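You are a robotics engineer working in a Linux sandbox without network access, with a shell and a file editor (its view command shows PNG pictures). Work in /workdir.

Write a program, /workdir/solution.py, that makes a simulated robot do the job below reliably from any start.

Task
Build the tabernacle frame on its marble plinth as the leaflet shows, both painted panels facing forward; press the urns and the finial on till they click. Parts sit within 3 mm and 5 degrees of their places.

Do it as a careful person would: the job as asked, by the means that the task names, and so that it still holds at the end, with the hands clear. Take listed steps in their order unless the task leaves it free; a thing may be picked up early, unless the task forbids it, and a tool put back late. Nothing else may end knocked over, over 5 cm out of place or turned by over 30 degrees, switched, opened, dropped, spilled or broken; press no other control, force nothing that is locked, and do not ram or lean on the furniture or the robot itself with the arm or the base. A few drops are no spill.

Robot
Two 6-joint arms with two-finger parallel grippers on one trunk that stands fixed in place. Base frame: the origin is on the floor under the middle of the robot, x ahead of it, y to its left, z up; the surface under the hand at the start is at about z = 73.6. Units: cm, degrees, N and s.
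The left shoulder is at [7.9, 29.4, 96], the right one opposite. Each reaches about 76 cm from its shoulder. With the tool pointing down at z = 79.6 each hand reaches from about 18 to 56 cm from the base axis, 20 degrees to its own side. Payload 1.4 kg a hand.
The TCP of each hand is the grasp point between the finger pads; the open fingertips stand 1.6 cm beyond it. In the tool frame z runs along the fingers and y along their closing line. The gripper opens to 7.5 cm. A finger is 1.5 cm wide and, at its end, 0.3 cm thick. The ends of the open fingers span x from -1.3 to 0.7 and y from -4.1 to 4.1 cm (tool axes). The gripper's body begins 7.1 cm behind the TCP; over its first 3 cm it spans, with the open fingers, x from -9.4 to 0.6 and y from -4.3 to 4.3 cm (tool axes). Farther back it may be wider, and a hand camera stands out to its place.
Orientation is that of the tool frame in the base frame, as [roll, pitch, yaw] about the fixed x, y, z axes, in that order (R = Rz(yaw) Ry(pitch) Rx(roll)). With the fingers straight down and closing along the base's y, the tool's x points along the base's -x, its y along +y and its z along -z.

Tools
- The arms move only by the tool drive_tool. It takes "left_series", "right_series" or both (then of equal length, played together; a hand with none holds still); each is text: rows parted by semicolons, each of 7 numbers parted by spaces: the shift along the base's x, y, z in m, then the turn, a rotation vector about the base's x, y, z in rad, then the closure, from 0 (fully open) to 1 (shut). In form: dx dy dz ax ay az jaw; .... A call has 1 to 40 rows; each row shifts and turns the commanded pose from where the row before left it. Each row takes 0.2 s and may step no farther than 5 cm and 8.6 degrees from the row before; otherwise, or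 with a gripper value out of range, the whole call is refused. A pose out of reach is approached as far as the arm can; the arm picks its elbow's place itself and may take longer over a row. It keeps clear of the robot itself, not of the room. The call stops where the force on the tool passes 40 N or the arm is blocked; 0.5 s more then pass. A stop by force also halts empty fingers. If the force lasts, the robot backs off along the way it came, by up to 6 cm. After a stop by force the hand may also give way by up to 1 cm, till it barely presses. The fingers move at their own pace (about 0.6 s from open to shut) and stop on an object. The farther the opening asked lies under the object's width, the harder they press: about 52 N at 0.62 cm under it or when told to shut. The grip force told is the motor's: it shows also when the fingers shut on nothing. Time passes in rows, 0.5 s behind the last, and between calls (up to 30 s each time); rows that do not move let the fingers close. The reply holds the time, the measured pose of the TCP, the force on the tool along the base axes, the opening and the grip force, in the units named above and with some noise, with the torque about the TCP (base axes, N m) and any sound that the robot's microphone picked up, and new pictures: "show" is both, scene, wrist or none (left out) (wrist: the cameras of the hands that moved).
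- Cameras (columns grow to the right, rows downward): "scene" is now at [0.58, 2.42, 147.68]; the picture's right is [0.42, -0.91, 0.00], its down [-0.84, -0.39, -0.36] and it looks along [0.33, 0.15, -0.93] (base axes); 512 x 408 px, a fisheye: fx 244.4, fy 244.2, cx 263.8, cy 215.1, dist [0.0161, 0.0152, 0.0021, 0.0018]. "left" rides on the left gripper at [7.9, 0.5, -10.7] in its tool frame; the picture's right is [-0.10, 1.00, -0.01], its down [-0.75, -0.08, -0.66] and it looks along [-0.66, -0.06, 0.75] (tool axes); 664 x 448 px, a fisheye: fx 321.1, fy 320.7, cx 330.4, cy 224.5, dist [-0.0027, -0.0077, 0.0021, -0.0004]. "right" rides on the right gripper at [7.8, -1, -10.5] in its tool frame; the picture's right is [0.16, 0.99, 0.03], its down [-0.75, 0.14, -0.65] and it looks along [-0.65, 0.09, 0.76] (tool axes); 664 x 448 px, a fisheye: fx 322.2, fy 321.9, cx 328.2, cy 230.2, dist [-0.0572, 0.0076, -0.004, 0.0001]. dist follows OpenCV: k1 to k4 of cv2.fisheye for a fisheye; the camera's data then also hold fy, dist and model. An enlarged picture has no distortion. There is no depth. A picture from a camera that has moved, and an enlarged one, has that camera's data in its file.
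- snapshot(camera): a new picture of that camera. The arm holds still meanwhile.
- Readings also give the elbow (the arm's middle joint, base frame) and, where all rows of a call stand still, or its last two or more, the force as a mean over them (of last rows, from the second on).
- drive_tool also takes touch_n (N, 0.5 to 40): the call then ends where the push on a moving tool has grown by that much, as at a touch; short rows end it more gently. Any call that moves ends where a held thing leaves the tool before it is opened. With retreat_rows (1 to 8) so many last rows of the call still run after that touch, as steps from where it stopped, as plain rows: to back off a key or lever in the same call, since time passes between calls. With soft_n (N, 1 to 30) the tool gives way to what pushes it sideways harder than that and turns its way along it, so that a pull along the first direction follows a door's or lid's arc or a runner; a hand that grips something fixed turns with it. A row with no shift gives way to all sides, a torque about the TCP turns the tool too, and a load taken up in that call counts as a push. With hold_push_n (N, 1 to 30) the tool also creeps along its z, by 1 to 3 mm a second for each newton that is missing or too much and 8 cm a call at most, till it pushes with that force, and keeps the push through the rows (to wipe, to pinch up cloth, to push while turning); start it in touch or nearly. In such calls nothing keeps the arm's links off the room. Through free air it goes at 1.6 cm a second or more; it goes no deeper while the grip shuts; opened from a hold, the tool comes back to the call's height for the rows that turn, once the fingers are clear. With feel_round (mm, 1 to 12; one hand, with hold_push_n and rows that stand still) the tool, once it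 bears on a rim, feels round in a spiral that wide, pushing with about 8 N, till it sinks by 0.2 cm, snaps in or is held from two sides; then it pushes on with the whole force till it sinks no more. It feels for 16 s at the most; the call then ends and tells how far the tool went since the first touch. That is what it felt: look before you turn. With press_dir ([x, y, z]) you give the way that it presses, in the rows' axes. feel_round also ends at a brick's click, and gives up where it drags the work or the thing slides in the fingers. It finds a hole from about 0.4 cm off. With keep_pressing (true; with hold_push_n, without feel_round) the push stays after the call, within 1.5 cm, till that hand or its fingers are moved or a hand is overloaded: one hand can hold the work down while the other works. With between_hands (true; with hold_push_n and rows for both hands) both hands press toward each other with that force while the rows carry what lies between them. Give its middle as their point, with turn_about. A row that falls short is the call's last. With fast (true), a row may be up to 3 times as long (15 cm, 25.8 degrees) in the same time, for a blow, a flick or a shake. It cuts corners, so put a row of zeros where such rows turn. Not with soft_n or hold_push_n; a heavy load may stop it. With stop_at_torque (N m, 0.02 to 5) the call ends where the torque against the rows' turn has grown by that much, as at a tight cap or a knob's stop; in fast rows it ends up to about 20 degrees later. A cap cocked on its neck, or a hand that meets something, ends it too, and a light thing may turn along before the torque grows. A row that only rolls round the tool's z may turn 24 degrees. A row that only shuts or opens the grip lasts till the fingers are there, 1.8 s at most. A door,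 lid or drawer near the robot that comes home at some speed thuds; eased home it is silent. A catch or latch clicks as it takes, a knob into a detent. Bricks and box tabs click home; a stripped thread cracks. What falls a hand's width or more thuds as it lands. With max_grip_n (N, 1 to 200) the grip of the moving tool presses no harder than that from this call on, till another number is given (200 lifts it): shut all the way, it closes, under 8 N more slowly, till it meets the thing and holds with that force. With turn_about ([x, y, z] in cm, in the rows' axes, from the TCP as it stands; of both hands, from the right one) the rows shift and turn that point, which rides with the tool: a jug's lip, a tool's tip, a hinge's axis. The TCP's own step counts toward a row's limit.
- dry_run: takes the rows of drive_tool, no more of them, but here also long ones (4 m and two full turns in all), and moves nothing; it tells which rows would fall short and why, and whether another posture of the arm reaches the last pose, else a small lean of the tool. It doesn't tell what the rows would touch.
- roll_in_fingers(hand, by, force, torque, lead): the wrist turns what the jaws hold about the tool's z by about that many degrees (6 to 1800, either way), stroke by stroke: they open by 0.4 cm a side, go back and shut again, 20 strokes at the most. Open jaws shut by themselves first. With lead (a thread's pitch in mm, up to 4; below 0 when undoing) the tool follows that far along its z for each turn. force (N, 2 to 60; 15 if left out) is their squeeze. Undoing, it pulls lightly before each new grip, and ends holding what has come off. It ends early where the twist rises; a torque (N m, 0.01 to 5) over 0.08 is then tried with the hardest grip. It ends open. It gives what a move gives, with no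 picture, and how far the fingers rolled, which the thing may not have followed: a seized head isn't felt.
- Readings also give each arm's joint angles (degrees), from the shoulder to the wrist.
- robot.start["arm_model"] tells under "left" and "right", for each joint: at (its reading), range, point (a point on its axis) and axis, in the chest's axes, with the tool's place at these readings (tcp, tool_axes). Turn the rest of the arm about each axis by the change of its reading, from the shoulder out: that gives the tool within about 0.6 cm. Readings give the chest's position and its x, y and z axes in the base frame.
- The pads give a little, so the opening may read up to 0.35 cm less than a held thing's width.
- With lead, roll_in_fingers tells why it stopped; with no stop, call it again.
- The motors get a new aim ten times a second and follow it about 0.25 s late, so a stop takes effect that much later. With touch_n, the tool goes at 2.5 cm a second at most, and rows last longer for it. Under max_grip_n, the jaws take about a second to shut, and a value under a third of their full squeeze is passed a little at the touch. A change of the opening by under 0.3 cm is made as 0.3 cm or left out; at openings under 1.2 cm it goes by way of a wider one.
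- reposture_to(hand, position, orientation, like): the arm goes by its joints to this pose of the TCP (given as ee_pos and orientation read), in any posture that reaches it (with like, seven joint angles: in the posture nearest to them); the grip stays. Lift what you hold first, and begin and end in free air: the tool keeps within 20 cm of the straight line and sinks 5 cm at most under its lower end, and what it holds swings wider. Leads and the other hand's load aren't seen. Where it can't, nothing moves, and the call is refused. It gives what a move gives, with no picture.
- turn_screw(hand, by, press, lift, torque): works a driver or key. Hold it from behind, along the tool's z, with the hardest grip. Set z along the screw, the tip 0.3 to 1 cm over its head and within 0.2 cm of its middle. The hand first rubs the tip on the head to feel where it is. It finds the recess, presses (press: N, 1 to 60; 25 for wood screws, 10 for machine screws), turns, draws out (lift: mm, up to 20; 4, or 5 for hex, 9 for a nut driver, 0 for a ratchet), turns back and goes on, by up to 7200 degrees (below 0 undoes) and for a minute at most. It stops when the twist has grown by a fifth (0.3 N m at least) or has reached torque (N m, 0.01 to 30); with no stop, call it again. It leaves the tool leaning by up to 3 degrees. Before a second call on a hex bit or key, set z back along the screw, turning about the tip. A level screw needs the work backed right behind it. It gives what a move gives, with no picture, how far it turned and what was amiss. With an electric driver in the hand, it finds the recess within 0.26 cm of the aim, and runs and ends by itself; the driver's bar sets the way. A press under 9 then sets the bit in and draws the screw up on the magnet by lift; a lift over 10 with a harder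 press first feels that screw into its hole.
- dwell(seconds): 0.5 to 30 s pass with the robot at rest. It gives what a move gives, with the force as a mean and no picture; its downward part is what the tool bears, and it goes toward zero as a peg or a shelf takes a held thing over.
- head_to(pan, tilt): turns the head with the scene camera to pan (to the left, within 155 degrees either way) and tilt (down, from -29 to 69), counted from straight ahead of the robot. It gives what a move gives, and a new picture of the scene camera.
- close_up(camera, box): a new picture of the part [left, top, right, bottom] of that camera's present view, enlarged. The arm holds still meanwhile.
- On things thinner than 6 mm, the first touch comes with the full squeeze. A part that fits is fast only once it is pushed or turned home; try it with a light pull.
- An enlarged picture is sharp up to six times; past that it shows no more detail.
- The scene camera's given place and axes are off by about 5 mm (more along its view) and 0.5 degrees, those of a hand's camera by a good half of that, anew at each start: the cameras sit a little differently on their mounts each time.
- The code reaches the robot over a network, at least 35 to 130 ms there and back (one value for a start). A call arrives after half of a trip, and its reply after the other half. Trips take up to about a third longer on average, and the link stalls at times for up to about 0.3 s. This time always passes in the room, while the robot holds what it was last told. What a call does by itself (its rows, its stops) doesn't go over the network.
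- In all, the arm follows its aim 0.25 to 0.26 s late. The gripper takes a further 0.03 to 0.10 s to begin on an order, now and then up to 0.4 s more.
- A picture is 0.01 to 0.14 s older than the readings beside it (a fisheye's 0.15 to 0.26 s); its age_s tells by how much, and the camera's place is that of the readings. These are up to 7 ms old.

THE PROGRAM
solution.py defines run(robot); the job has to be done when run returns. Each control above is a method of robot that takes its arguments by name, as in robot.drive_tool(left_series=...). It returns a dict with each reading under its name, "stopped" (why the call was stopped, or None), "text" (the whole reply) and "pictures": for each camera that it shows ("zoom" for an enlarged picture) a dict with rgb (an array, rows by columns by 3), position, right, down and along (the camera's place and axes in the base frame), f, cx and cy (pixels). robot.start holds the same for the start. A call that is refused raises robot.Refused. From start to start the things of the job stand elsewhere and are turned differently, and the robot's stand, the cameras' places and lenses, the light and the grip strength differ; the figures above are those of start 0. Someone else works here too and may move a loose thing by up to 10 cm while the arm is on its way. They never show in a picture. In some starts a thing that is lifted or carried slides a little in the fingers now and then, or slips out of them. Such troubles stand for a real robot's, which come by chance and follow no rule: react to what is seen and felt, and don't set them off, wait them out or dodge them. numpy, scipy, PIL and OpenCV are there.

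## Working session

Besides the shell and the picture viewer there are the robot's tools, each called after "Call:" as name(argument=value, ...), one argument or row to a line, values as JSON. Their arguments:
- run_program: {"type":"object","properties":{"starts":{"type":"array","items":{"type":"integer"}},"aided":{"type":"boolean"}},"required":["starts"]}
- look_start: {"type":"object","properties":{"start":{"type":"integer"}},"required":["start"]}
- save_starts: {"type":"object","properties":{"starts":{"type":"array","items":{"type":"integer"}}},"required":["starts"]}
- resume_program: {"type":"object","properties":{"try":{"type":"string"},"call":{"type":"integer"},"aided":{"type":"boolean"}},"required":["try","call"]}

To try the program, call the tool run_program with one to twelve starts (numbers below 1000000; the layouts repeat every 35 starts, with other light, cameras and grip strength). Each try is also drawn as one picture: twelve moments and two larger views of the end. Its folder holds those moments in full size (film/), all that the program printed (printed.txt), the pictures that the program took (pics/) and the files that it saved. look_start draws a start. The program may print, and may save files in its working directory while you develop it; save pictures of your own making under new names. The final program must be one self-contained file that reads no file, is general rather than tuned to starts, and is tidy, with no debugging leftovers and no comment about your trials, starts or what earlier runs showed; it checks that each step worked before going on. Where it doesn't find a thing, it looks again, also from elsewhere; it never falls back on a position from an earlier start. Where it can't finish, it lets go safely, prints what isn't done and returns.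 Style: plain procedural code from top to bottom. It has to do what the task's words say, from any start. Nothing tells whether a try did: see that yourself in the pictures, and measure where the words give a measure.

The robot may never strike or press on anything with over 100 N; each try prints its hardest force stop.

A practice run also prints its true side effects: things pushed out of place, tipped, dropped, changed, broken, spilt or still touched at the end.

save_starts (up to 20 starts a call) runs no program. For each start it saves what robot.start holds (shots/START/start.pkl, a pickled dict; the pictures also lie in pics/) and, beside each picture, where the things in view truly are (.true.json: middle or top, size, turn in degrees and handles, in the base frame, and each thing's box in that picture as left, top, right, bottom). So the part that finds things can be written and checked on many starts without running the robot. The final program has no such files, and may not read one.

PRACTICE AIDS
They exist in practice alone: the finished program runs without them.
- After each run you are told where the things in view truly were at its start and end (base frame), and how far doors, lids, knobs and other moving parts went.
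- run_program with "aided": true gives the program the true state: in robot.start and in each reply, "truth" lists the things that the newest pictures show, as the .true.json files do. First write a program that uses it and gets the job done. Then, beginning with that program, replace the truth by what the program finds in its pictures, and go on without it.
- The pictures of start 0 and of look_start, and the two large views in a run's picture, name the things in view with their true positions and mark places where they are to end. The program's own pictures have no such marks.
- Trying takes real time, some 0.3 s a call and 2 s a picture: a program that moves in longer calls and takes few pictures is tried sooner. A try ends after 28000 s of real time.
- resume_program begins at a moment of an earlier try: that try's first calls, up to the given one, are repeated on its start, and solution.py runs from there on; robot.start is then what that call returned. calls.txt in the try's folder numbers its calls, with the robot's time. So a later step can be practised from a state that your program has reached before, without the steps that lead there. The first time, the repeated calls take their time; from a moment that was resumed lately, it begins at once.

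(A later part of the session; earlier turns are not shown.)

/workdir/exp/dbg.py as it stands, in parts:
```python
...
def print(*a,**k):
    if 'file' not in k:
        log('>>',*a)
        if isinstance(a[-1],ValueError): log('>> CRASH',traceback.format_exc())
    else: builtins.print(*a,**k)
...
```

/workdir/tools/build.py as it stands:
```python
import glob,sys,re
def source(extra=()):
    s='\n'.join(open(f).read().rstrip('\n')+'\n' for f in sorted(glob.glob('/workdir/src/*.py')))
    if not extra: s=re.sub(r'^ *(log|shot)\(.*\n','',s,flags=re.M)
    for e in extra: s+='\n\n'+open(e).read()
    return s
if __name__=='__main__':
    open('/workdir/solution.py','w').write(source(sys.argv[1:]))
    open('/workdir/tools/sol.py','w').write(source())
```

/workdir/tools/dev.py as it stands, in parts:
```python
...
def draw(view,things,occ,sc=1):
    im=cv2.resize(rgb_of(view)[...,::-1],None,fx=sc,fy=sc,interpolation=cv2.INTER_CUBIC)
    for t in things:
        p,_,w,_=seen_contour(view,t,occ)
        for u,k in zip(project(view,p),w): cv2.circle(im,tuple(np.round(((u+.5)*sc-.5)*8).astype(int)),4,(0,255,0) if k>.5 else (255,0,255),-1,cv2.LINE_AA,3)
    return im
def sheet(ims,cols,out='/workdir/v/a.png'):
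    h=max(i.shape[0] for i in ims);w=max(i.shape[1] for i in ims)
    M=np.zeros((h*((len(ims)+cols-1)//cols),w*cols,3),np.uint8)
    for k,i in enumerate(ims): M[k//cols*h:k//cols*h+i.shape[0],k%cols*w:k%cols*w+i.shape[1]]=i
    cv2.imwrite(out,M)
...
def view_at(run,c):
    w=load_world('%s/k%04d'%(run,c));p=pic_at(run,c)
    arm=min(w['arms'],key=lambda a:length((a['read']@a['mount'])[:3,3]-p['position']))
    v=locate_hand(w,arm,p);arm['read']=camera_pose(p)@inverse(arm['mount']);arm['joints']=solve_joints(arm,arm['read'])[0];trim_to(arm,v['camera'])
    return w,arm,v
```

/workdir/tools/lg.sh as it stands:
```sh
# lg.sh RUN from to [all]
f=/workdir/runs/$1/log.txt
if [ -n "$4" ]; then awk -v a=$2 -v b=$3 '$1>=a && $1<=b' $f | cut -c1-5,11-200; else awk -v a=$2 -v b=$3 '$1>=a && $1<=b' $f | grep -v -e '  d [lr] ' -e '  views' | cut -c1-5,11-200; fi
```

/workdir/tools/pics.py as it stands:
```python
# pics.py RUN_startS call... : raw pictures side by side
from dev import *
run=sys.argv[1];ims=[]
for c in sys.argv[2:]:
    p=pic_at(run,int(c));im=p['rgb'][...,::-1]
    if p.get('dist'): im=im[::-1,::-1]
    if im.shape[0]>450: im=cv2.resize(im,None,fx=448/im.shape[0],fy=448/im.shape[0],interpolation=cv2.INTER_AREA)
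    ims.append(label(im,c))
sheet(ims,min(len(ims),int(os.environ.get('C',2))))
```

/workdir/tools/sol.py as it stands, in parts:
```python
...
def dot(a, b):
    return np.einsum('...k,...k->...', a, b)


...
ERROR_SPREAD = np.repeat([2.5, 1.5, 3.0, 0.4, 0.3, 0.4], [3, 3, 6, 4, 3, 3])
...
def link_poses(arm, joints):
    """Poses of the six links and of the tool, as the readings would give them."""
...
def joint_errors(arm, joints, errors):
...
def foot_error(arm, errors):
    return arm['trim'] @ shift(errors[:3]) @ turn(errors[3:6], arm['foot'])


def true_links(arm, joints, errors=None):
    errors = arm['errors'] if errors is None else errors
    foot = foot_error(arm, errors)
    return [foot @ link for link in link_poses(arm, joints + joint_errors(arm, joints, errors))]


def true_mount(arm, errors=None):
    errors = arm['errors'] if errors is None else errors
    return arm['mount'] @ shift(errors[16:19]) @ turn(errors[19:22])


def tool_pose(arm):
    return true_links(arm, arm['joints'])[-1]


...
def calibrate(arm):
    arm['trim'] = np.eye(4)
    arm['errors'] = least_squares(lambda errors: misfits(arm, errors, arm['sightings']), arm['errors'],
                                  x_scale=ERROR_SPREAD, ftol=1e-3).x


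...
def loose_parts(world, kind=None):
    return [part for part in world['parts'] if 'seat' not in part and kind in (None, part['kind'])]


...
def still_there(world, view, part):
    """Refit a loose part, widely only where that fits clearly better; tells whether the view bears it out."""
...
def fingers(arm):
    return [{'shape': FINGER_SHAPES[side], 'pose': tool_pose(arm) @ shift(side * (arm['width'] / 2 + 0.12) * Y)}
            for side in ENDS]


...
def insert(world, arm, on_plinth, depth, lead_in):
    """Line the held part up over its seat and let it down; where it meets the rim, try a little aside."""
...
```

```bash
cd /workdir/tools && python sum.py 042 | grep -v "END\|Not done"; python slants2.py 042; bash lg.sh 041_start93 190 305 | cut -c1-200
```

```text
042_start120: {12 miss } +apron/l
   [50 Setback: the left arm was stopped in row 4 (left hand): the held thing left the tool; the commanded pose is]
   [52 Setback: the left arm was stopped in row 6 (left hand): the held thing left the tool; the commanded pose is] {67 miss } +apron/l
   [93 Setback: the left arm was stopped in row 4 (left hand): the held thing left the tool; the commanded pose is] {108 miss } +apron/l apron/l
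042_start41: {12 miss finial} {51 miss finial} {53 miss } apron/l
042_start55: {12 miss capital} {49 miss capital} {51 miss } +apron/l(72 m0.90 s0.4) apron/l
042_start58: {12 miss pedestal} {49 miss pedestal} {51 miss } +apron/l(81 m0.97 s1.1) apron/l~
042_start73: {12 miss } +apron/l apron/r
042_start85: {12 miss } +apron/l apron/l
042_start90: {12 miss capital} {50 miss capital} {52 miss } +apron/l apron/l
042_start93: {12 miss pedestal} {50 miss pedestal} {52 miss } +apron/l apron/l
42_start120 apro R l 7 y 9 own -0 s31 [-0.5  2.5] [3.6 3.3] mid -0.16 open 1.47/1.57 0.1 in
42_start120 apro R l 3 y 9 own 0 s40 [3.2 2.6] [5.1 3.3] mid 0.06 open 1.06/0.85 0.1 0.1 0.1 0.1 0.2 0.2 0.3 0.3 0.4 0.6 0.6 0.9 1.0 1.0 in
42_start120 apro R l10 y 4 own 0 s42 [0.2 1.3] [2.2 3.3] mid 0.05 open 1.25/0.88 0.1 0.1 0.8 1.9 2.4 2.8 m0.93
042_start41 apro R l10 y 0 own -0 s10 [-0.7  2.1] [1.3 3.3] mid -0.05 open 0.98/0.69 0.1 0.1 0.1 0.1 1.9 2.5 2.9 m0.95
042_start55 apro R l 7 y 9 own 0 s51 [-0.7  1.2] [2.5 3.3] mid -0.07 open 1.49/1.12 0.1 0.0 0.1 0.2 0.4 2.0 3.0 m0.90
042_start58 apro R l 7 y 5 own 0 s41 [3.8 1.7] [5.1 3.4] mid 0.10 open 1.04/0.72 1.6 1.6 1.7 1.6 1.6 1.7 1.7 1.9 1.9 2.0 2.3 4.7 m0.97
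042_start73 apro R l 4 y 4 own 0 s51 [0.2 1.9] [2.3 3.4] mid 0.15 open 0.99/0.88 0.7 1.2 1.1 2.2 3.3 m0.98
042_start85 apro R l 7 y 9 own -0 s31 [-0.6  2.1] [4.5 3.3] mid -0.32 open 1.69/1.11 0.3 0.3 0.3 0.4 0.4 0.4 0.5 0.5 0.5 0.5 0.6 0.6 0.8 0.7 0.8 m0.98
042_start90 apro R l 7 y 9 own 0 s51 [-0.7  2.2] [3.1 3.3] mid -0.30 open 1.45/0.89 -0.0 0.0 0.0 0.1 0.1 0.1 0.1 0.2 0.2 0.2 0.3 0.3 0.4 0.7 0.7 m0.95
042_start93 apro R l 7 y 9 own 0 s51 [-0.4  2.9] [2.5 3.4] mid 0.13 open 1.25/0.96 0.1 0.1 0.1 0.1 0.2 0.3 0.3 0.3 0.4 0.4 0.7 0.8 0.9 1.0 4.5 m0.99
 192    look right [ 52.  35. 102. -18.  84.  -7.] m0.91 d0.18 a0.18
 192  dump pedestal
 192  == pedestal 30 right True w0.8 tilt 58 58
 195    look right [  1.  61.  63.  -8.  79. -10.] m0.91 d0.35 a0.16
 198    look right [ 2. 77. 36.  3. 80. -9.] m0.89 d1.04 a0.22
 198  >> Setback: the right arm cannot reach that far
 209    find [] [] missing []
 209  dump pedestal
 209  == pedestal 39 right True w0.8 tilt 58 58
 212    look right [  1.  61.  63.  -8.  79. -10.] m0.91 d0.38 a0.23
 216    look right [ 1. 77. 37.  2. 80. -9.] m0.89 d0.88 a0.22
 216  >> Setback: the right arm cannot reach that far
 227    find [] [] missing []
 227  dump pedestal
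 227  == pedestal 48 right True w0.8 tilt 58 58
 229    look right [ 1. 61. 63. -7. 79. -9.] m0.92 d0.24 a0.14
 235    look right [ 1. 76. 39.  1. 80. -9.] m0.90 d0.83 a0.25
 235  >> Setback: the right arm cannot reach that far
 245    find [] [] missing []
 245  dump pedestal
 245  == pedestal 56 right True w0.8 tilt 58 58
 247    look right [  1.  61.  63.  -8.  80. -10.] m0.94 d0.21 a0.16
 249    look right [ 1. 77. 36.  2. 80. -9.] m0.90 d0.85 a0.23
 249  >> Setback: the right arm cannot reach that far
 259    find [] [] missing []
 259  dump pedestal
 259  == pedestal 64 right True w0.8 tilt 58 58
 261    look right [  1.  61.  63.  -8.  79. -10.] m0.91 d0.31 a0.23
 264    look right [ 1. 77. 37.  2. 80. -9.] m0.91 d0.82 a0.24
 264  >> Setback: the right arm cannot reach that far
 274    find [] [] missing []
 274  dump pedestal
 274  == pedestal 72 right True w0.8 tilt 58 58
 276    look right [  0.  61.  63.  -7.  79. -10.] m0.91 d0.20 a0.14
 278    look right [  1.  76.  38.   2.  80. -10.] m0.89 d0.68 a0.11
 280  >> Setback: the fingers missed the pedestal
 295    find [] [] missing []
 295  dump pedestal
 295  == pedestal 81 right True w0.8 tilt 58 58
 297    look right [  0.  61.  63.  -8.  79. -10.] m0.94 d0.29 a0.20
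 300    look right [ 1. 77. 38.  2. 80. -9.] m0.78 d0.60 a0.08
 302  >> Setback: the fingers missed the pedestal
```

```bash
cd /workdir/tools && bash lg.sh 041_start93 192 199 all | cut -c1-200; bash lg.sh 041_start93 275 284 all | cut -c1-200; python pics.py 041_start93 276 278
```

```text
 192    look right [ 52.  35. 102. -18.  84.  -7.] m0.91 d0.18 a0.18
 192  dump pedestal
 192  == pedestal 30 right True w0.8 tilt 58 58
 194        d r F 41 [ 34.21 -42.78  -3.34] miss [ 0.05 -0.06  0.7 ] 0.9 [-4. -0.  1.] [  1.  61.  63.  -8.  79. -10.] 
 195    look right [  1.  61.  63.  -8.  79. -10.] m0.91 d0.35 a0.16
 196        d r F 5 [ 0.13  0.09 -1.02] miss [-0.02 -0.06 -0.11] 0.5 [-7.  0.  1.] [ 1. 62. 63. -9. 80. -9.] 
 197        d r F 8 [ 3.48  0.89 -1.94] miss [0.2  0.03 0.29] 0.3 [-10.  -1.   1.] [ 1. 77. 36.  3. 80. -9.] 
 198    look right [ 2. 77. 36.  3. 80. -9.] m0.89 d1.04 a0.22
 198  >> Setback: the right arm cannot reach that far
 275        d r F 33 [ 47.08  -3.11 -50.4 ] miss [-0.18 -0.15 -0.  ] 0.7 [-4.  0.  1.] [  0.  61.  63.  -7.  79. -10.] 
 276    look right [  0.  61.  63.  -7.  79. -10.] m0.91 d0.20 a0.14
 277        d r F 8 [ 3.77  0.99 -2.22] miss [0.05 0.06 0.18] 0.5 [-13.  -1.   2.] [  1.  77.  38.   2.  80. -10.] 
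 278    look right [  1.  76.  38.   2.  80. -10.] m0.89 d0.68 a0.11
 279        d r F 5 [ 0.95 -0.31 -0.13] miss [ 0.12  0.07 -0.06] 0.1 [-7. -0.  2.] [  1.  87.  16.  13.  80. -10.] 
 280        d r F 3 [0. 0. 0.] miss [-0.01  0.04  0.12] 0.0 [-3. -0.  1.] [  1.  87.  17.  13.  80. -10.] 
 280  >> Setback: the fingers missed the pedestal
 281        d r F 4 [-0.  0. -0.] miss [0. 0. 0.] 0.0 [-2. -0.  1.] [  1.  87.  17.  13.  80. -10.] 
 282        d r F 4 [-0.  0. -0.] miss [0. 0. 0.] 0.0 [-2. -0.  1.] [  1.  87.  17.  13.  80. -10.] 
 283        d r F 3 [0. 0. 0.] miss [-0.03  0.   -0.19] 0.2 [-2. -0.  1.] [  1.  88.  14.  14.  80. -10.] 
 284        d r F 3 [0. 0. 0.] miss [ 0.   -0.03 -0.05] 0.1 [-1.  0.  1.] [  1.  88.  14.  14.  80. -10.] 
```

View /workdir/v/a.png

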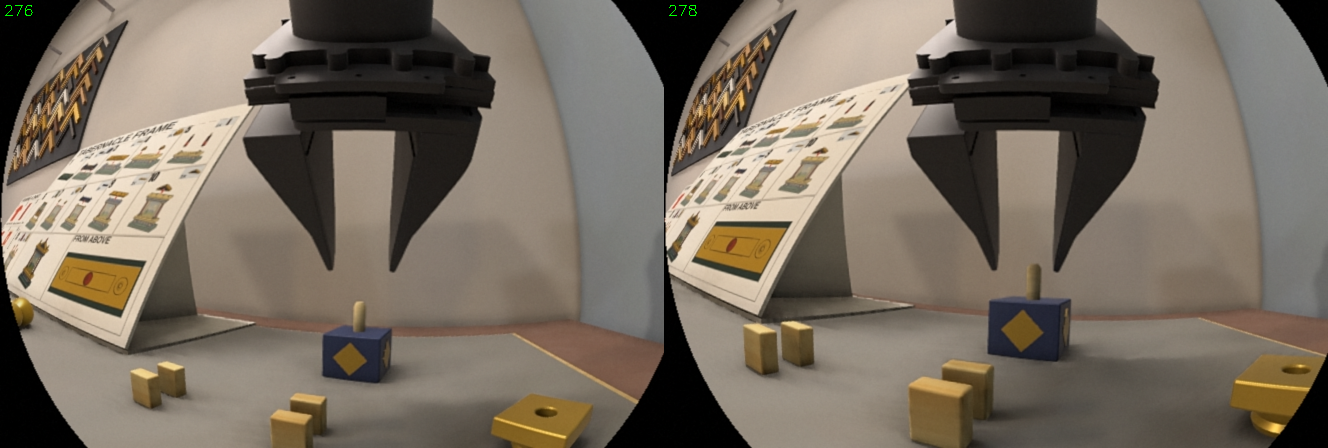

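```bash
cd /workdir/tools && cat > /tmp/t.py <<'E'
import sys; sys.path.insert(0,'/workdir/tools')
from dev import *
ims=[]
for c in (276,278):
    w,arm,v=view_at('041_start93',c)
    p=[p for p in loose_parts(w,'pedestal')][0]
    print(p['pose'][:3,3],'cam',v['camera']['pose'][:3,3],'tcp',tool_pose(arm)[:3,3],'read',arm['read'][:3,3],'trim',arm['trim'][:3,3],w['mat']['pose'][:3,3],w['scale'],arm['crook'],arm['tip'],arm['errors'].round(1))
    ims.append(draw(v,w['parts']+[w['racks'],w['mat']]+fingers(arm),[],2)[400:896,200:1300])
    print(still_there(w,v,p),p['pose'][:3,3],v['camera']['pose'][:3,3],tool_pose(arm)[:3,3])
sheet(ims,1)
E
OMP_NUM_THREADS=1 python /tmp/t.py; cat ../src/70_look.py
```

```text
[ 79.15 -25.64  75.25] cam [ 60.03 -30.71  81.84] tcp [ 74.1  -26.9   82.68] read [ 74.1  -27.06  85.24] trim [ 0.13 -0.02  0.03] [63.05  8.63 75.25] 0.9549126734792343 13.771077432356861 [ 4.4  -0.   16.63] [ 1.6  0.  -1.   0.3 -0.7 -0.  -0.1 -0.2 -2.5  6.8 -0.2  2.7  0.7  1.1  0.2  0.3  0.1  0.7 -0.6  0.2  0.1  0.1]
True [ 79.13 -25.64  75.25] [ 60.03 -30.71  81.84] [ 74.1  -26.9   82.68]
[ 79.13 -25.64  75.25] cam [ 63.23 -29.42  79.3 ] tcp [ 77.28 -25.53  80.25] read [ 77.93 -25.99  83.18] trim [-0.67  0.21  0.02] [63.05  8.63 75.25] 0.9549126734792343 13.771077432356861 [ 4.4  -0.   16.63] [ 1.6  0.  -1.   0.3 -0.7 -0.  -0.1 -0.2 -2.5  6.8 -0.2  2.7  0.7  1.1  0.2  0.3  0.1  0.7 -0.6  0.2  0.1  0.1]
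True [ 79.18 -25.63  75.25] [ 63.23 -29.42  79.3 ] [ 77.28 -25.53  80.25]

# ---------------------------------------------------------------- looking

DOWN = turn(180 * Y)
ATTITUDES = np.array([turn(-tilt * Y) @ turn(swing * X) @ DOWN @ turn(roll * Z) for tilt in range(-15, 91, 15)
                      for swing in range(-50, 51, 25) for roll in range(-100, 101, 25)])


def enlarged(world, name, view, points, least=20):
    """A picture of the square that holds these points in a camera's view."""
    pixels = project(view, points)
    half = min(max(np.ptp(pixels, axis=0).max() / 2, least), view['size'].min() / 2 - 1)
    centre = np.clip((pixels.min(0) + pixels.max(0)) / 2, half, view['size'] - half)
    box = [int(v) for v in (*(centre - half), *(centre + half))]
    return world['robot'].close_up(camera=name, box=box)['pictures']['zoom']


def survey(world, level):
    """The whole work top, in enlarged pictures of the scene camera."""
    spots = [(30, y) for y in (58, 29, 4, -20, -45)] + [(66, y) for y in (56, 23, -8, -40)]
    tiles = [enlarged(world, 'scene', world['overview'], [(*spot, level)], 55) for spot in spots]
    return make_view(mosaic(tiles), world['scene'], robot_balls(world))


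def landmarks(world, *ignored):
    return without(world['parts'] + [world['mat'], world['racks']], *ignored, *(arm['held'] for arm in world['arms']))


def screens(world, arm):
    """What hides things from a hand's camera; the held part is taken wider, lest its edges pass for theirs."""
    return [dict(thing, halo=0.2) if thing is arm['held'] else thing for thing in blockers(world)]


def without_fingers(balls):
    return balls[balls[:, 3] > FINGER[:, 3].max()]


def glance(world, part, things):
    """An enlarged view of a part from the scene camera, in a list that is empty if the part is hidden."""
    camera, balls, middle = dict(world['scene']), without_fingers(robot_balls(world)), middle_of(part)
    if seen_contour(dict(world['overview'], balls=balls), part, things)[2].sum() < 20:
        return []
    around = middle + (part['shape']['radius'] + 3) * compass(4) @ camera['pose'][:3, :3].T
    view = make_view(mosaic([enlarged(world, 'scene', world['overview'], around, 35)], 1200), camera, balls)
    fit([view], landmarks(world, part), things, [freedom([camera], middle, 0.1, 0.1)], (0.15, 0.1, 0.07, 0.04))
    return [view]


def locate_hand(world, arm, picture, ignored=()):
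    """Find where a hand's camera truly was, from the known things in its picture, and learn from that."""
    arm['trim'] = np.eye(4)
    joints = solve_joints(arm, camera_pose(picture) @ inverse(arm['mount']))[0]
    expected = true_links(arm, joints)[-1] @ true_mount(arm)
    camera = {'grey': arm['grey']}
    view, own_balls = make_view(picture, camera), arm_balls(arm, joints, arm['width'])
    targets, things = landmarks(world, *ignored), screens(world, arm)

    def put_camera(at):
        camera['pose'] = at
        view['balls'] = np.vstack([placed_balls(at @ inverse(expected), own_balls),
                                   present_balls(other_arm(world, arm))])

    least_doubt, tried = max(1.2 * 0.6 ** len(arm['sightings']), 0.2), [(0.55, expected, np.eye(6))]
    for doubt, swings in ((least_doubt, (9, 3) if least_doubt > 0.2 else ()), (0.6, ()), (0.8, (5, 2))):
        put_camera(expected)
        for degrees in swings:
            swing_into_line(view, targets, things, degrees * doubt)
            put_camera(camera['pose'])
        free = freedom([camera], eye_of(view), 1.5 * doubt, 3 * doubt)
        spreads = np.geomspace(1.5 * doubt, 0.05, 10 if doubt > 0.2 else 6)
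        certainty = inverse(fit([view], targets, things, [free], spreads)) - 0.999 * np.eye(6)
        noise = 4 * free['basis'] @ inverse(certainty) @ free['basis'].T
        matched, shown = agreement([view], targets, things)
        tried.append((matched * (shown > 100) - 0.03 * (doubt != least_doubt), camera['pose'], noise))
        if best(tried)[0] > 0.72:
            break
    view['matched'], seen, noise = best(tried)
    model_noise = np.diag(np.repeat([0.6, 0.016], 3) * least_doubt) ** 2
    belief = model_noise @ inverse(model_noise + noise)
    step = belief @ np.append((seen - expected)[:3, 3], np.radians(turn_between(expected, seen)))
    put_camera(shift(step[:3]) @ turn(np.degrees(step[3:]), expected[:3, 3]) @ expected)
    view['play'] = np.linalg.cholesky(belief @ noise)
    if seen is not expected:
        weight = inverse(np.linalg.cholesky(noise + np.diag(np.repeat([0.04, 0.0015], 3) ** 2)))
        arm['sightings'].append({'pose': seen, 'joints': joints, 'weight': weight})
        calibrate(arm)
    return view


def camera_freedom(view, *riders):
    """The play that is left in the pose of a hand's camera."""
    return {'members': [view['camera'], *riders], 'centre': eye_of(view), 'basis': view['play']}


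def look(world, arm, ignored=()):
    """A view from a hand; afterwards the hand's pose agrees with it."""
    picture = world['robot'].snapshot(camera=arm['name'])['pictures'][arm['name']]
    view = locate_hand(world, arm, picture, ignored)
    arm['read'] = camera_pose(picture) @ inverse(arm['mount'])
    arm['joints'] = solve_joints(arm, arm['read'])[0]
    trim_to(arm, view['camera'])
    return view


def trim_to(arm, camera):
    arm['trim'] = camera['pose'] @ inverse(tool_pose(arm) @ true_mount(arm)) @ arm['trim']
    carry_along(arm)


def viewpoint(world, arm, points, distances, cost, margin=2.0, ignored=()):
    """The cheapest joint angles from which the hand's camera shows the points, with that cost."""
    centre, mount = points.mean(0), true_mount(arm)
    tools = shift(centre) @ turn(heading(centre - arm['foot']) * Z) @ ATTITUDES
    tools = np.vstack([tools @ shift(-moved(mount, far * unit(Z - 0.3 * Y))) for far in distances])
    joints, room = joints_for(arm, tools)
    usable = (room > 8) & (wrist_reach(arm, joints) > 10)
    joints, eyes = joints[usable], (tools[usable] @ mount)[:, :3, 3]
    costs, found = cost(joints, eyes), [(np.inf, None)]
    for k in np.argsort(costs):
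        if costs[k] > found[-1][0]:
            break
        balls = np.vstack([arm_balls(arm, joints[k], arm['width']), present_balls(other_arm(world, arm))])
        total = costs[k] + 10 * hidden(eyes[k], points, without(blockers(world), *ignored), balls).mean()
        if total < found[-1][0] and clearance(world, arm, joints[[k]], margin + 1) > margin:
            found.append((total, joints[k]))
    return found[-1]


def learn_arm(world, arm):
    """Look at the parts from several unlike postures, to learn how the arm differs from its readings."""
    for _ in range(12):
        if len(arm['sightings']) >= 7:
            return
        middles = np.array([middle_of(part) for part in world['parts']])
        known = np.array([s['joints'] for s in arm['sightings']] + [arm['joints']])
        step = 45 + 20 * len(arm['sightings'])

        def novelty(joints, eyes):
            return np.abs(cdist(joints * [2, 1, 1, 1, 1, 0.6], known * [2, 1, 1, 1, 1, 0.6]).min(1) - step) / 10

        spots = moved(world['mat']['pose'], [(x, -10, 3) for x in (-28, -10, 10, 28)])
        spots = [spot for spot in spots if (length(middles - spot) < 22).sum() > 2]
        cost, joints = min((viewpoint(world, arm, spot[None], (26, 33, 40), novelty, 3.5) for spot in spots),
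                           key=lambda entry: entry[0])
        if joints is None:
            break
        travel(world, arm, joints, 3.5)
        look(world, arm)
    raise Setback('the %s hand cannot find its bearings' % arm['name'])


def learn_scale(world):
    """The pictures leave the size of the world open; the arms' known lengths settle it."""
    eye = world['scene']['pose'][:3, 3]

    def misses(values):
        grown = [[dict(s, pose=shift(values[0] * (s['pose'][:3, 3] - eye)) @ s['pose']) for s in arm['sightings']]
                 for arm in world['arms']]
        return np.concatenate([values[:1] / 0.02, *map(misfits, world['arms'], values[1:].reshape(2, -1), grown)])

    for arm in world['arms']:
        arm['trim'] = np.eye(4)
    guess = np.concatenate([[0], *(arm['errors'] for arm in world['arms'])])
    rescale(world, 1 + least_squares(misses, guess, x_scale='jac', ftol=1e-4).x[0])
    for arm in world['arms']:
        calibrate(arm)
```

View /workdir/v/a.png

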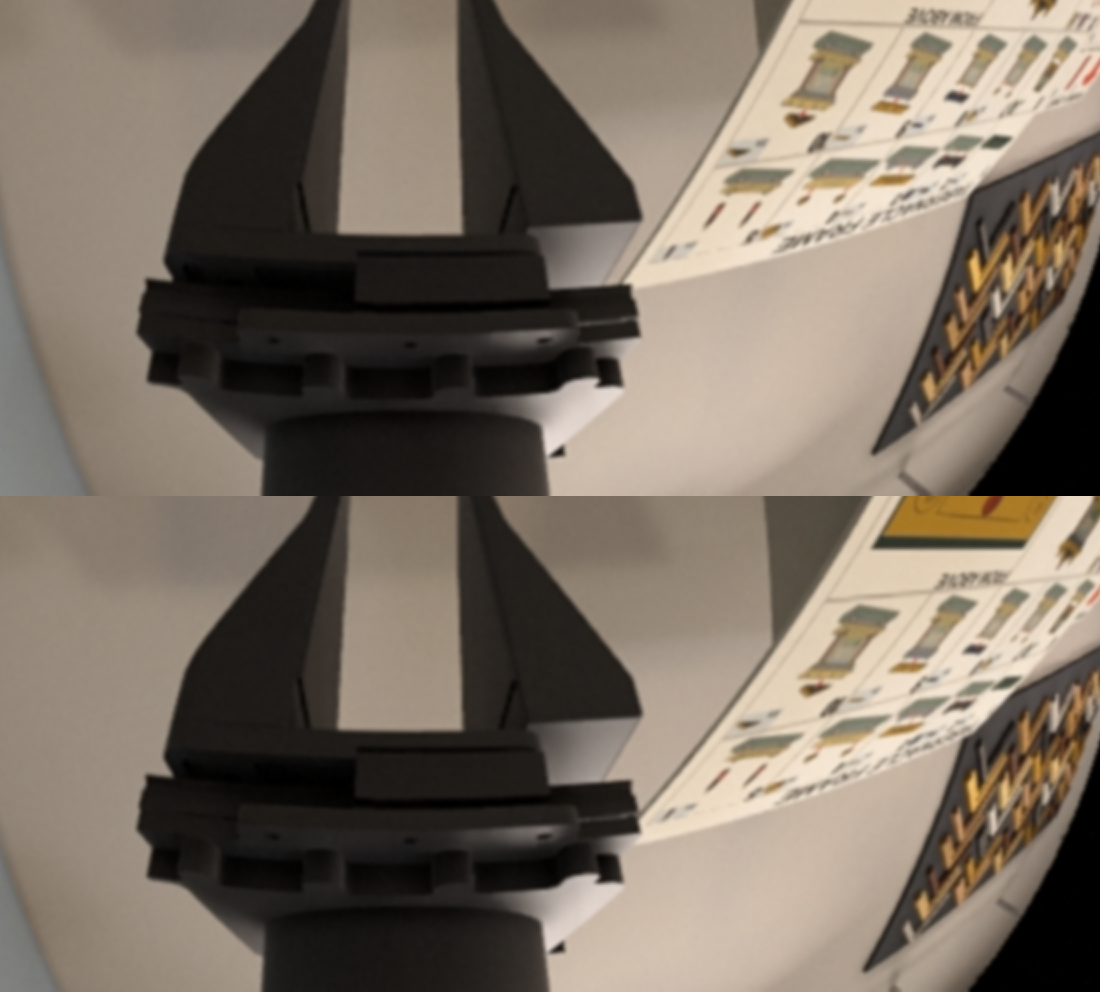

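```bash
cd /workdir/tools && sed -i 's/\[400:896,200:1300\]/[::-1,::-1][470:896,200:1300]/' /tmp/t.py && OMP_NUM_THREADS=1 python /tmp/t.py >/dev/null
```

```text
(no output)
```

View /workdir/v/a.png

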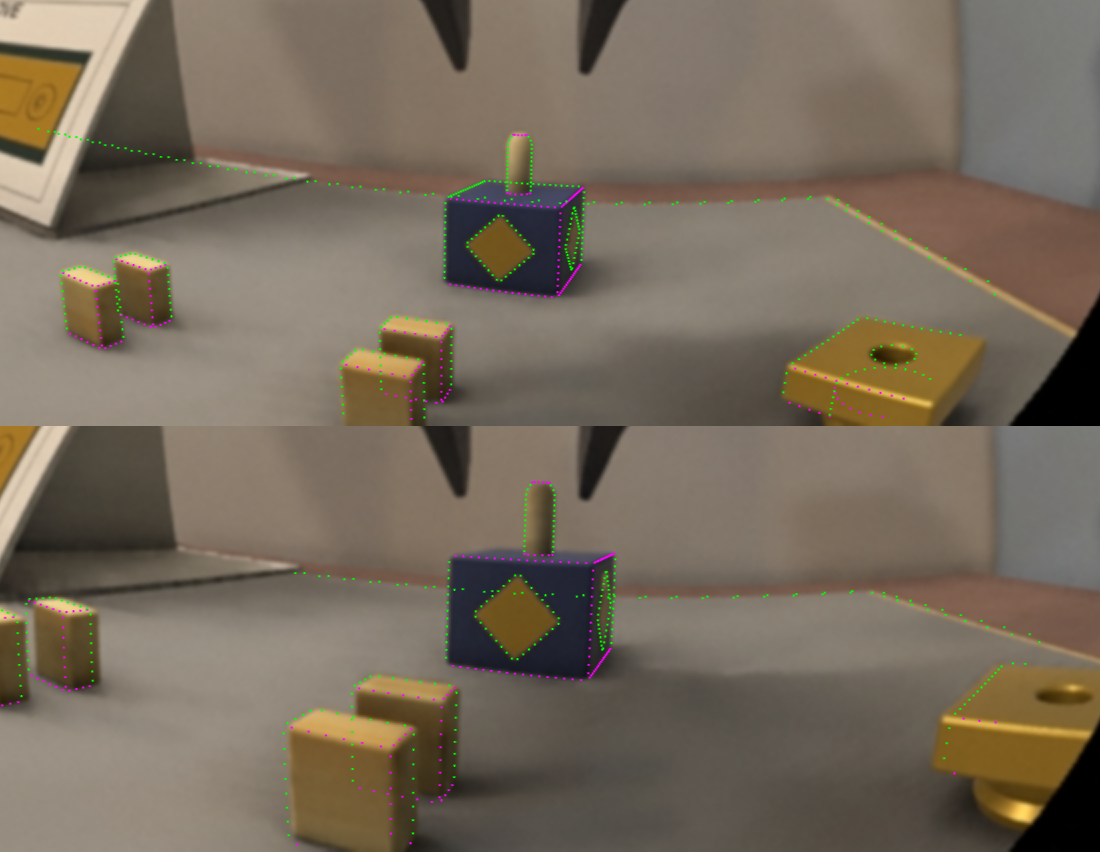

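```bash
cd /workdir/tools && cat > /tmp/t.py <<'E'
import sys; sys.path.insert(0,'/workdir/tools')
from dev import *
for d in sorted(glob.glob('/workdir/runs/04[12]_start*')+glob.glob('/workdir/runs/035_start*')):
    f=sorted(glob.glob(d+'/w*.pkl'))[-1]
    w=pickle.load(open(f,'rb'))[0]
    for arm in w['arms']:
        S=arm['sightings'];far=[s for s in S if s['joints'][2]<48]
        if not far: continue
        arm['sightings']=[s for s in S if s['joints'][2]>=48];calibrate(arm)
        out=[]
        for s in sorted(far,key=lambda s:s['joints'][2])[:5]:
            m=true_links(arm,s['joints'])[-1]@true_mount(arm);e=(s['pose']-m)[:3,3];r=link_poses(arm,s['joints'])[0][:3,0]
            out.append('%.0f:%.2f/%.2f'%(s['joints'][2],e@r,e[2]))
        print(d[-12:],arm['name'][0],arm['errors'][[0,2,7,8,9]].round(1),*out)
E
OMP_NUM_THREADS=1 python /tmp/t.py; grep -n "joint angles" ../exp/dbg.py | head
```

```text
/035_start38 l [-0.1  0.7  0.8  0.4 -0.1] 34:0.12/-0.07 43:0.02/-0.11 46:-0.02/0.06
/035_start38 r [ 1.5  0.4 -0.3  0.2  3.1] 41:-0.33/-0.02
/035_start52 l [ 0.3 -0.2 -0.1  0.4  1.1] 32:-0.05/0.09 37:0.01/-0.01 41:-0.06/-0.05 42:-0.05/-0.08 43:-0.09/0.00
/035_start52 r [-2.1  0.5 -0.6  0.8 -5.1] 40:0.53/-0.44 42:0.54/-0.40 44:0.51/-0.35 45:0.26/-0.37 47:0.19/-0.34
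/035_start60 l [ 1.1 -0.2  0.  -0.1  4.4] 32:-1.05/-0.04 41:-0.75/0.04 41:-0.06/-0.17 44:-0.15/0.05 46:-0.52/0.03
/035_start60 r [-1.2  0.1 -0.1  0.2 -1.8] 45:0.00/0.02 46:-0.08/-0.04 48:-0.10/0.15
/035_start61 l [-1.2  0.7  0.4  0.4 -3.2] 33:0.03/0.08 37:0.02/-0.01 45:-0.04/-0.07 46:-0.05/-0.03 47:-0.07/-0.05
/035_start61 r [ 2.   0.3 -0.   0.2  5.1] 28:-1.70/-0.38 31:-1.28/-0.41 31:-1.53/-0.39 34:-1.46/-0.35 34:-1.47/-0.33
/035_start62 l [ 2.  -0.5 -0.1  0.6  3.7] 32:-1.32/-0.37 39:-1.14/-0.28 39:-1.08/-0.24
/035_start62 r [-0.6 -0.2 -0.1  0.2 -1.1] 36:-0.05/0.01 41:0.01/-0.23 42:-0.00/0.00 43:0.11/-0.04 44:-0.03/0.03
/035_start67 l [ 1.4 -1.3  0.   0.1  0.9] 36:0.18/-0.12 37:-0.02/0.09 38:-0.01/-0.06 38:-0.03/0.01 39:-0.01/0.11
/035_start67 r [ 0.9 -1.3  0.1 -0.3  0.2] 35:-0.08/0.11 47:-0.02/0.02 47:0.06/0.06
/035_start79 l [ 1.1 -0.6  0.1  0.5  3.2] 37:0.02/-0.04 38:-0.73/-0.33 42:-0.52/-0.20 44:0.20/-0.03 46:-0.34/-0.12
/035_start79 r [ 0.9 -0.3  0.2  0.3  1.5] 41:0.04/0.02 42:0.06/0.13 44:0.13/-0.03 44:0.03/0.07 45:-0.14/0.01
/035_start84 l [1.  0.4 0.1 0.1 2.6] 39:0.08/-0.07
/035_start84 r [-0.1  0.8  0.4  0.5 -0.4] 41:-0.01/-0.00
041_start101 l [-1.   0.5 -0.7  0.5 -2.5] 36:-0.03/-0.03 46:-0.01/-0.05 46:-0.02/-0.05 47:-0.11/-0.04
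041_start101 r [ 0.2  0.2 -0.   0.2  1.7] 31:-0.15/-0.08 35:-0.10/-0.08 36:-0.12/-0.04 38:-0.15/-0.00 39:-0.11/-0.05
/041_start73 l [ 0.7 -0.8 -0.1  0.4 -0. ] 36:-0.05/0.04 36:-0.01/0.02 38:-0.04/0.01 43:0.08/0.15
/041_start73 r [ 2.1 -1.2 -0.8  0.4  3.6] 41:-0.46/-0.13 44:-0.09/-0.02 46:-0.27/-0.05 46:0.02/-0.03 46:-0.12/-0.03
/041_start76 l [ 0.8  0.   0.1 -0.   1.7] 30:0.10/0.05 34:0.06/0.05 37:-0.06/-0.08 38:0.03/0.02 38:-0.07/0.00
/041_start76 r [1.  0.1 0.2 0.1 3.1] 34:-0.02/-0.01 34:-0.37/-0.15 38:-0.27/-0.08 40:-0.13/-0.01 43:-0.05/0.07
/041_start85 l [ 0.1 -0.9 -0.8 -0.1  0.9] 31:0.15/-0.17 41:0.20/-0.04 42:0.21/0.06 43:0.17/-0.01 44:0.04/0.12
/041_start90 l [-1.5  0.4  0.   0.4 -3.9] 43:0.34/-0.52 44:0.30/-0.49 45:0.36/-0.41 48:-0.09/-0.10
/041_start90 r [-0.1  0.2  0.4  0.4 -0. ] 41:-0.07/0.03 43:-0.04/0.03 43:-0.05/0.03 44:-0.04/0.03 45:0.09/0.04
/041_start93 l [0.7 0.4 0.  0.2 1.9] 41:-0.07/-0.00 42:-0.04/-0.03
/041_start93 r [ 2.1  0.1 -0.4  0.3  5.1] 27:-1.66/-0.18 31:-1.31/-0.20 34:-1.42/-0.08 36:-1.35/-0.20 36:-1.57/-0.09
/041_start96 l [-0.6 -0.5  0.3  0.5 -3.1] 38:0.02/-0.27 40:0.13/-0.24 42:0.04/-0.14 46:0.03/-0.07
/041_start96 r [ 2.1 -0.8  0.2  0.3  5.3] 24:-1.79/-0.40 34:-1.50/-0.28 38:-0.15/0.12 40:-1.20/-0.27 41:-0.42/-0.04
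/041_start97 l [ 1.3 -0.8 -0.3  0.7  3.8] 25:-1.50/-0.48 35:-1.20/-0.35 39:-0.79/-0.32 41:-0.87/-0.21 42:-0.99/-0.26
/041_start97 r [-0.5 -0.4 -0.1  0.4 -1.1] 41:-0.06/0.05 42:-0.03/0.02 44:-0.04/0.01
042_start120 l [ 0.9 -0.2 -0.  -0.1  0.5] 32:0.17/-0.02 38:-0.07/-0.05 40:-0.03/-0.01 40:0.17/-0.01 41:0.09/-0.01
/042_start41 l [ 0.8 -1.3  0.2 -0.3  1.4] 38:-0.09/-0.06 40:-0.09/0.01 42:-0.10/0.00
/042_start55 l [-1.5 -0.2 -0.1  0.6 -4. ] 41:-0.03/-0.15 43:0.15/-0.49 43:0.23/-0.43 43:0.18/-0.43
/042_start58 l [ 1.8 -0.9 -0.2 -0.1  2. ] 21:-0.58/-0.37 31:-0.24/-0.18 40:-0.15/-0.00
/042_start58 r [ 2.5 -1.  -0.7  0.6  5. ] 33:-1.38/0.03 40:-1.29/-0.01
/042_start73 l [ 0.8 -0.9  0.4  0.2 -0.1] 37:-0.06/0.05 39:-0.05/0.02
/042_start73 r [ 2.1 -1.1 -0.3  0.3  3.4] 41:-0.44/-0.13 47:-0.04/0.01
/042_start85 l [-0.1 -0.7 -0.5 -0.3  0.8] 40:0.13/-0.05 41:0.09/-0.00 42:0.06/0.02
/042_start85 r [ 0.6 -0.5  0.7  0.8  2.3] 33:-0.08/0.26
/042_start90 l [-1.5  0.6  0.5  0.1 -4.1] 42:0.42/-0.48 44:0.32/-0.48 46:0.28/-0.34
/042_start93 l [ 0.5  0.3  0.  -0.2  2. ] 41:-0.05/-0.04 41:-0.01/0.02
/042_start93 r [ 2.   0.1 -0.4  0.2  5.3] 31:-1.26/-0.37
```

```bash
cd /workdir/tools; cat > armfit.py <<'E'
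from dev import *
arms=[]
for d in ['035_start52','035_start60','035_start61','035_start62','041_start90','041_start93','041_start96','041_start97','041_start73']:
    w=pickle.load(open(sorted(glob.glob('/workdir/runs/'+d+'/w*.pkl'))[-1],'rb'))[0]
    arm=max(w['arms'],key=lambda a:abs(a['errors'][9]));arm['trim']=np.eye(4);arms.append((d,arm))
def jac(arm,q):
    L=link_poses(arm,q);tcp=L[-1][:,:3,3];cols=[]
    for link,ax in zip(L,(2,1,1,1,0,2)):
        a=link[:,:3,ax]*(1 if ax==1 else arm['side']);cols.append(np.hstack([np.cross(a,tcp-link[:,:3,3])/100,a]))
    return np.stack(cols,-1)
def model(kind,arm,q,e,lam):
    base=e[:22];w=joint_errors(arm,q,base)
    if kind=='dls':
        J=jac(arm,q);t=np.append(e[22:25]/100,[0,0,0])
        w=w+np.degrees(np.einsum('nji,nj->ni',J,np.linalg.solve(J@J.transpose(0,2,1)+lam**2*np.eye(6),np.tile(t,(len(q),1))[...,None])[...,0]))
    if kind=='exp':
        w=w+np.outer(e[22]*20*np.exp(-(q[:,2]-arm['crook'])/lam),[0,-.5,1,-.5,0,0])
    return foot_error(arm,base)@link_poses(arm,q+w)[-1]@true_mount(arm,base)
def res(e,kind,arm,S,lam,sp):
    seen,q,W=(np.array([s[k] for s in S]) for k in('pose','joints','weight'))
    m=model(kind,arm,q,e,lam)
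    t=Rotation.from_matrix(seen[:,:3,:3]@m[:,:3,:3].transpose(0,2,1)).as_rotvec()
    mi=np.einsum('nij,nj->ni',W,np.hstack([seen[:,:3,3]-m[:,:3,3],t]))
    disc=(1+dot(mi,mi)/16)**0.3*np.sqrt((cdist(q,q)<12).sum(1))
    return np.append(mi/disc[:,None],e/sp)
if __name__=='__main__':
  for d,arm in arms:
    out=[]
    for kind,lam in (('none',0),('exp',18),('exp',25),('dls',.01),('dls',.02),('dls',.03),('dls',.05)):
        sp=np.append(ERROR_SPREAD,[2.5]*3)
        r=least_squares(res,np.append(arm['errors'],[0,0,0]),args=(kind,arm,arm['sightings'],lam,sp),x_scale=sp,ftol=1e-4)
        out.append((r.cost,r.x))
    b=min(out[3:],key=lambda o:o[0])[1]
    print(d,len(arm['sightings']),[round(o[0]) for o in out],'exp %.1f'%out[1][1][22],'foot',b[:3].round(1),'c',b[22:].round(1),'q',b[6:12].round(1))
E
OMP_NUM_THREADS=1 python armfit.py
```

```text
035_start52 102 [176, 174, 175, 172, 173, 168, 168] exp -0.2 foot [-1.2 -0.1 -0.6] c [-1.  -0.   1.2] q [-0.6 -0.4  0.7 -5.3 -1.8  0.3]
035_start60 118 [145, 141, 143, 119, 120, 123, 130] exp 0.3 foot [-0.9 -0.2  0.4] c [ 2.   0.3 -0.6] q [-0.3  0.4 -0.2  4.4 -1.5 -1.5]
035_start61 47 [258, 140, 159, 156, 144, 138, 140] exp 2.2 foot [-0.6  0.1  0.3] c [ 2.6  0.1 -0. ] q [ 0.   0.6 -0.2  5.5  1.1 -1.3]
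035_start62 65 [95, 90, 93, 64, 65, 67, 75] exp 0.6 foot [-0.3 -0.6  0.7] c [ 2.3 -0.  -1.2] q [1.1 0.7 0.2 3.7 4.  3.5]
041_start90 113 [120, 120, 120, 117, 117, 117, 119] exp 0.1 foot [-1.4  0.1  2.7] c [-0.  -0.1 -2.2] q [ 0.1  0.2  0.2 -3.9 -0.  -0.3]
041_start93 45 [238, 181, 196, 160, 155, 157, 165] exp 1.7 foot [-0.2  0.3  0.1] c [ 2.4 -0.3 -0.4] q [ 0.1  0.2 -0.9  5.8  0.   2.8]
041_start96 44 [222, 159, 180, 147, 129, 125, 134] exp 1.9 foot [-0.5 -0.3  0.9] c [ 2.7 -0.  -1.6] q [-0.1  0.9 -0.   5.5  1.1 -1.1]
041_start97 112 [255, 233, 243, 189, 184, 188, 199] exp 0.9 foot [-1.1 -0.6  0.3] c [ 2.4 -0.1 -1.1] q [0.4 0.  0.5 3.8 3.9 3.8]
041_start73 135 [141, 122, 124, 117, 117, 117, 119] exp 0.5 foot [ 0.7 -0.8 -1.2] c [ 1.5  0.3 -0. ] q [-0.3 -0.7  0.6  3.5 -0.8  5.4]
```

```bash
cd /workdir/tools && cat > /tmp/t.py <<'E'
import sys; sys.path.insert(0,'/workdir/tools')
from armfit import *
import armfit
def model(kind,arm,q,e,lam):
    base=e[:22];w=joint_errors(arm,q,base)
    k2=np.maximum((lam*e[9]+e[22])*np.cos(np.radians(q[:,0])),1e-9)*510
    bend=q[:,2]-arm['crook'];b2=np.maximum(bend**2,k2/2)
    w=w+np.outer(np.sqrt(b2+k2**2/4/b2)-bend,[0,-.5,1,-.5,0,0])
    return foot_error(arm,base)@link_poses(arm,q+w)[-1]@true_mount(arm,base)
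armfit.model=model
for d in ['035_start79','042_start58','041_start76','035_start38']:
    w=pickle.load(open(sorted(glob.glob('/workdir/runs/'+d+'/w*.pkl'))[-1],'rb'))[0]
    for arm in w['arms']: arm['trim']=np.eye(4);arms.append((d,arm))
for d,arm in arms:
    out=[]
    for lam,s in ((0,1e-3),(.45,1e-3),(.55,1e-3),(.65,1e-3),(.5,1)):
        sp=np.append(ERROR_SPREAD,[s])
        r=least_squares(res,np.append(arm['errors'],[0]),args=('',arm,arm['sightings'],lam,sp),x_scale=sp,ftol=1e-4)
        out.append(round(r.cost))
    print(d,out,'r %.1f'%(lam*r.x[9]+r.x[22]),'foot',r.x[:3].round(1),'q',r.x[6:12].round(1),'minJ3 %.0f'%min(s['joints'][2] for s in arm['sightings']))
E
OMP_NUM_THREADS=1 python /tmp/t.py
```

```text
035_start52 [176, 176, 176, 176, 176] r -2.5 foot [-2.1 -0.2  0.4] q [-0.6 -0.7  0.9 -5.1 -1.8  0.3] minJ3 40
035_start60 [145, 134, 145, 161, 131] r 1.5 foot [ 1.1  0.1 -0.1] q [-0.3  0.3 -0.   4.2 -1.5 -1.4] minJ3 32
035_start61 [258, 147, 147, 155, 146] r 2.6 foot [2.  0.1 0.3] q [ 0.1 -0.   0.1  5.3  1.1 -1.3] minJ3 28
035_start62 [95, 80, 76, 75, 75] r 2.2 foot [ 2.1 -0.7 -0.5] q [1.1 0.  0.6 3.6 3.9 3.6] minJ3 32
041_start90 [120, 120, 120, 120, 120] r -1.9 foot [-1.5 -0.1  0.4] q [ 0.1 -0.1  0.4 -3.9 -0.  -0.3] minJ3 43
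041_start93 [238, 153, 160, 172, 153] r 2.3 foot [ 2.3 -0.1 -0.2] q [ 0.1 -0.1 -0.6  5.5 -0.   2.9] minJ3 27
041_start96 [222, 137, 136, 147, 134] r 2.6 foot [ 2.1 -0.4 -0.7] q [-0.1  0.5  0.4  5.2  1.  -1.1] minJ3 24
041_start97 [255, 214, 203, 197, 197] r 2.3 foot [ 1.3 -0.7 -0.7] q [ 0.4 -0.2  0.8  3.5  3.9  3.8] minJ3 25
041_start73 [141, 120, 119, 124, 119] r 1.8 foot [ 2.2 -0.6 -1.2] q [-0.3 -0.7  0.6  3.4 -0.8  5.4] minJ3 41
035_start79 [96, 94, 97, 102, 94] r 1.2 foot [ 1.2  0.3 -0.5] q [ 0.3 -0.   0.6  3.2  2.7  2.7] minJ3 37
035_start79 [84, 85, 86, 87, 84] r 0.2 foot [ 0.9  0.2 -0.3] q [ 0.1  0.1  0.4  1.5 -0.5  1.2] minJ3 41
042_start58 [48, 43, 46, 49, 43] r 0.7 foot [ 1.8 -1.  -0.9] q [ 1.2 -0.2 -0.2  2.   2.8 -1.4] minJ3 21
042_start58 [91, 64, 64, 68, 63] r 2.5 foot [ 2.4 -1.1 -0.9] q [-0.6 -0.5  0.6  5.1 -0.4  2.7] minJ3 33
041_start76 [62, 65, 67, 70, 63] r 0.2 foot [0.8 0.3 0. ] q [ 0.2  0.1 -0.   1.7 -0.5  1.1] minJ3 30
041_start76 [101, 86, 87, 92, 86] r 1.4 foot [1.1 0.4 0.1] q [-0.4  0.   0.4  3.  -0.7 -2.5] minJ3 34
035_start38 [27, 27, 27, 27, 27] r -0.2 foot [-0.  -0.1  0.7] q [ 0.1  0.7  0.6 -0.3  0.8 -1.7] minJ3 34
035_start38 [43, 34, 32, 33, 32] r 1.8 foot [ 1.7 -0.4  0.3] q [-0.3 -0.5  0.6  3.1 -0.7  5.8] minJ3 41
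```

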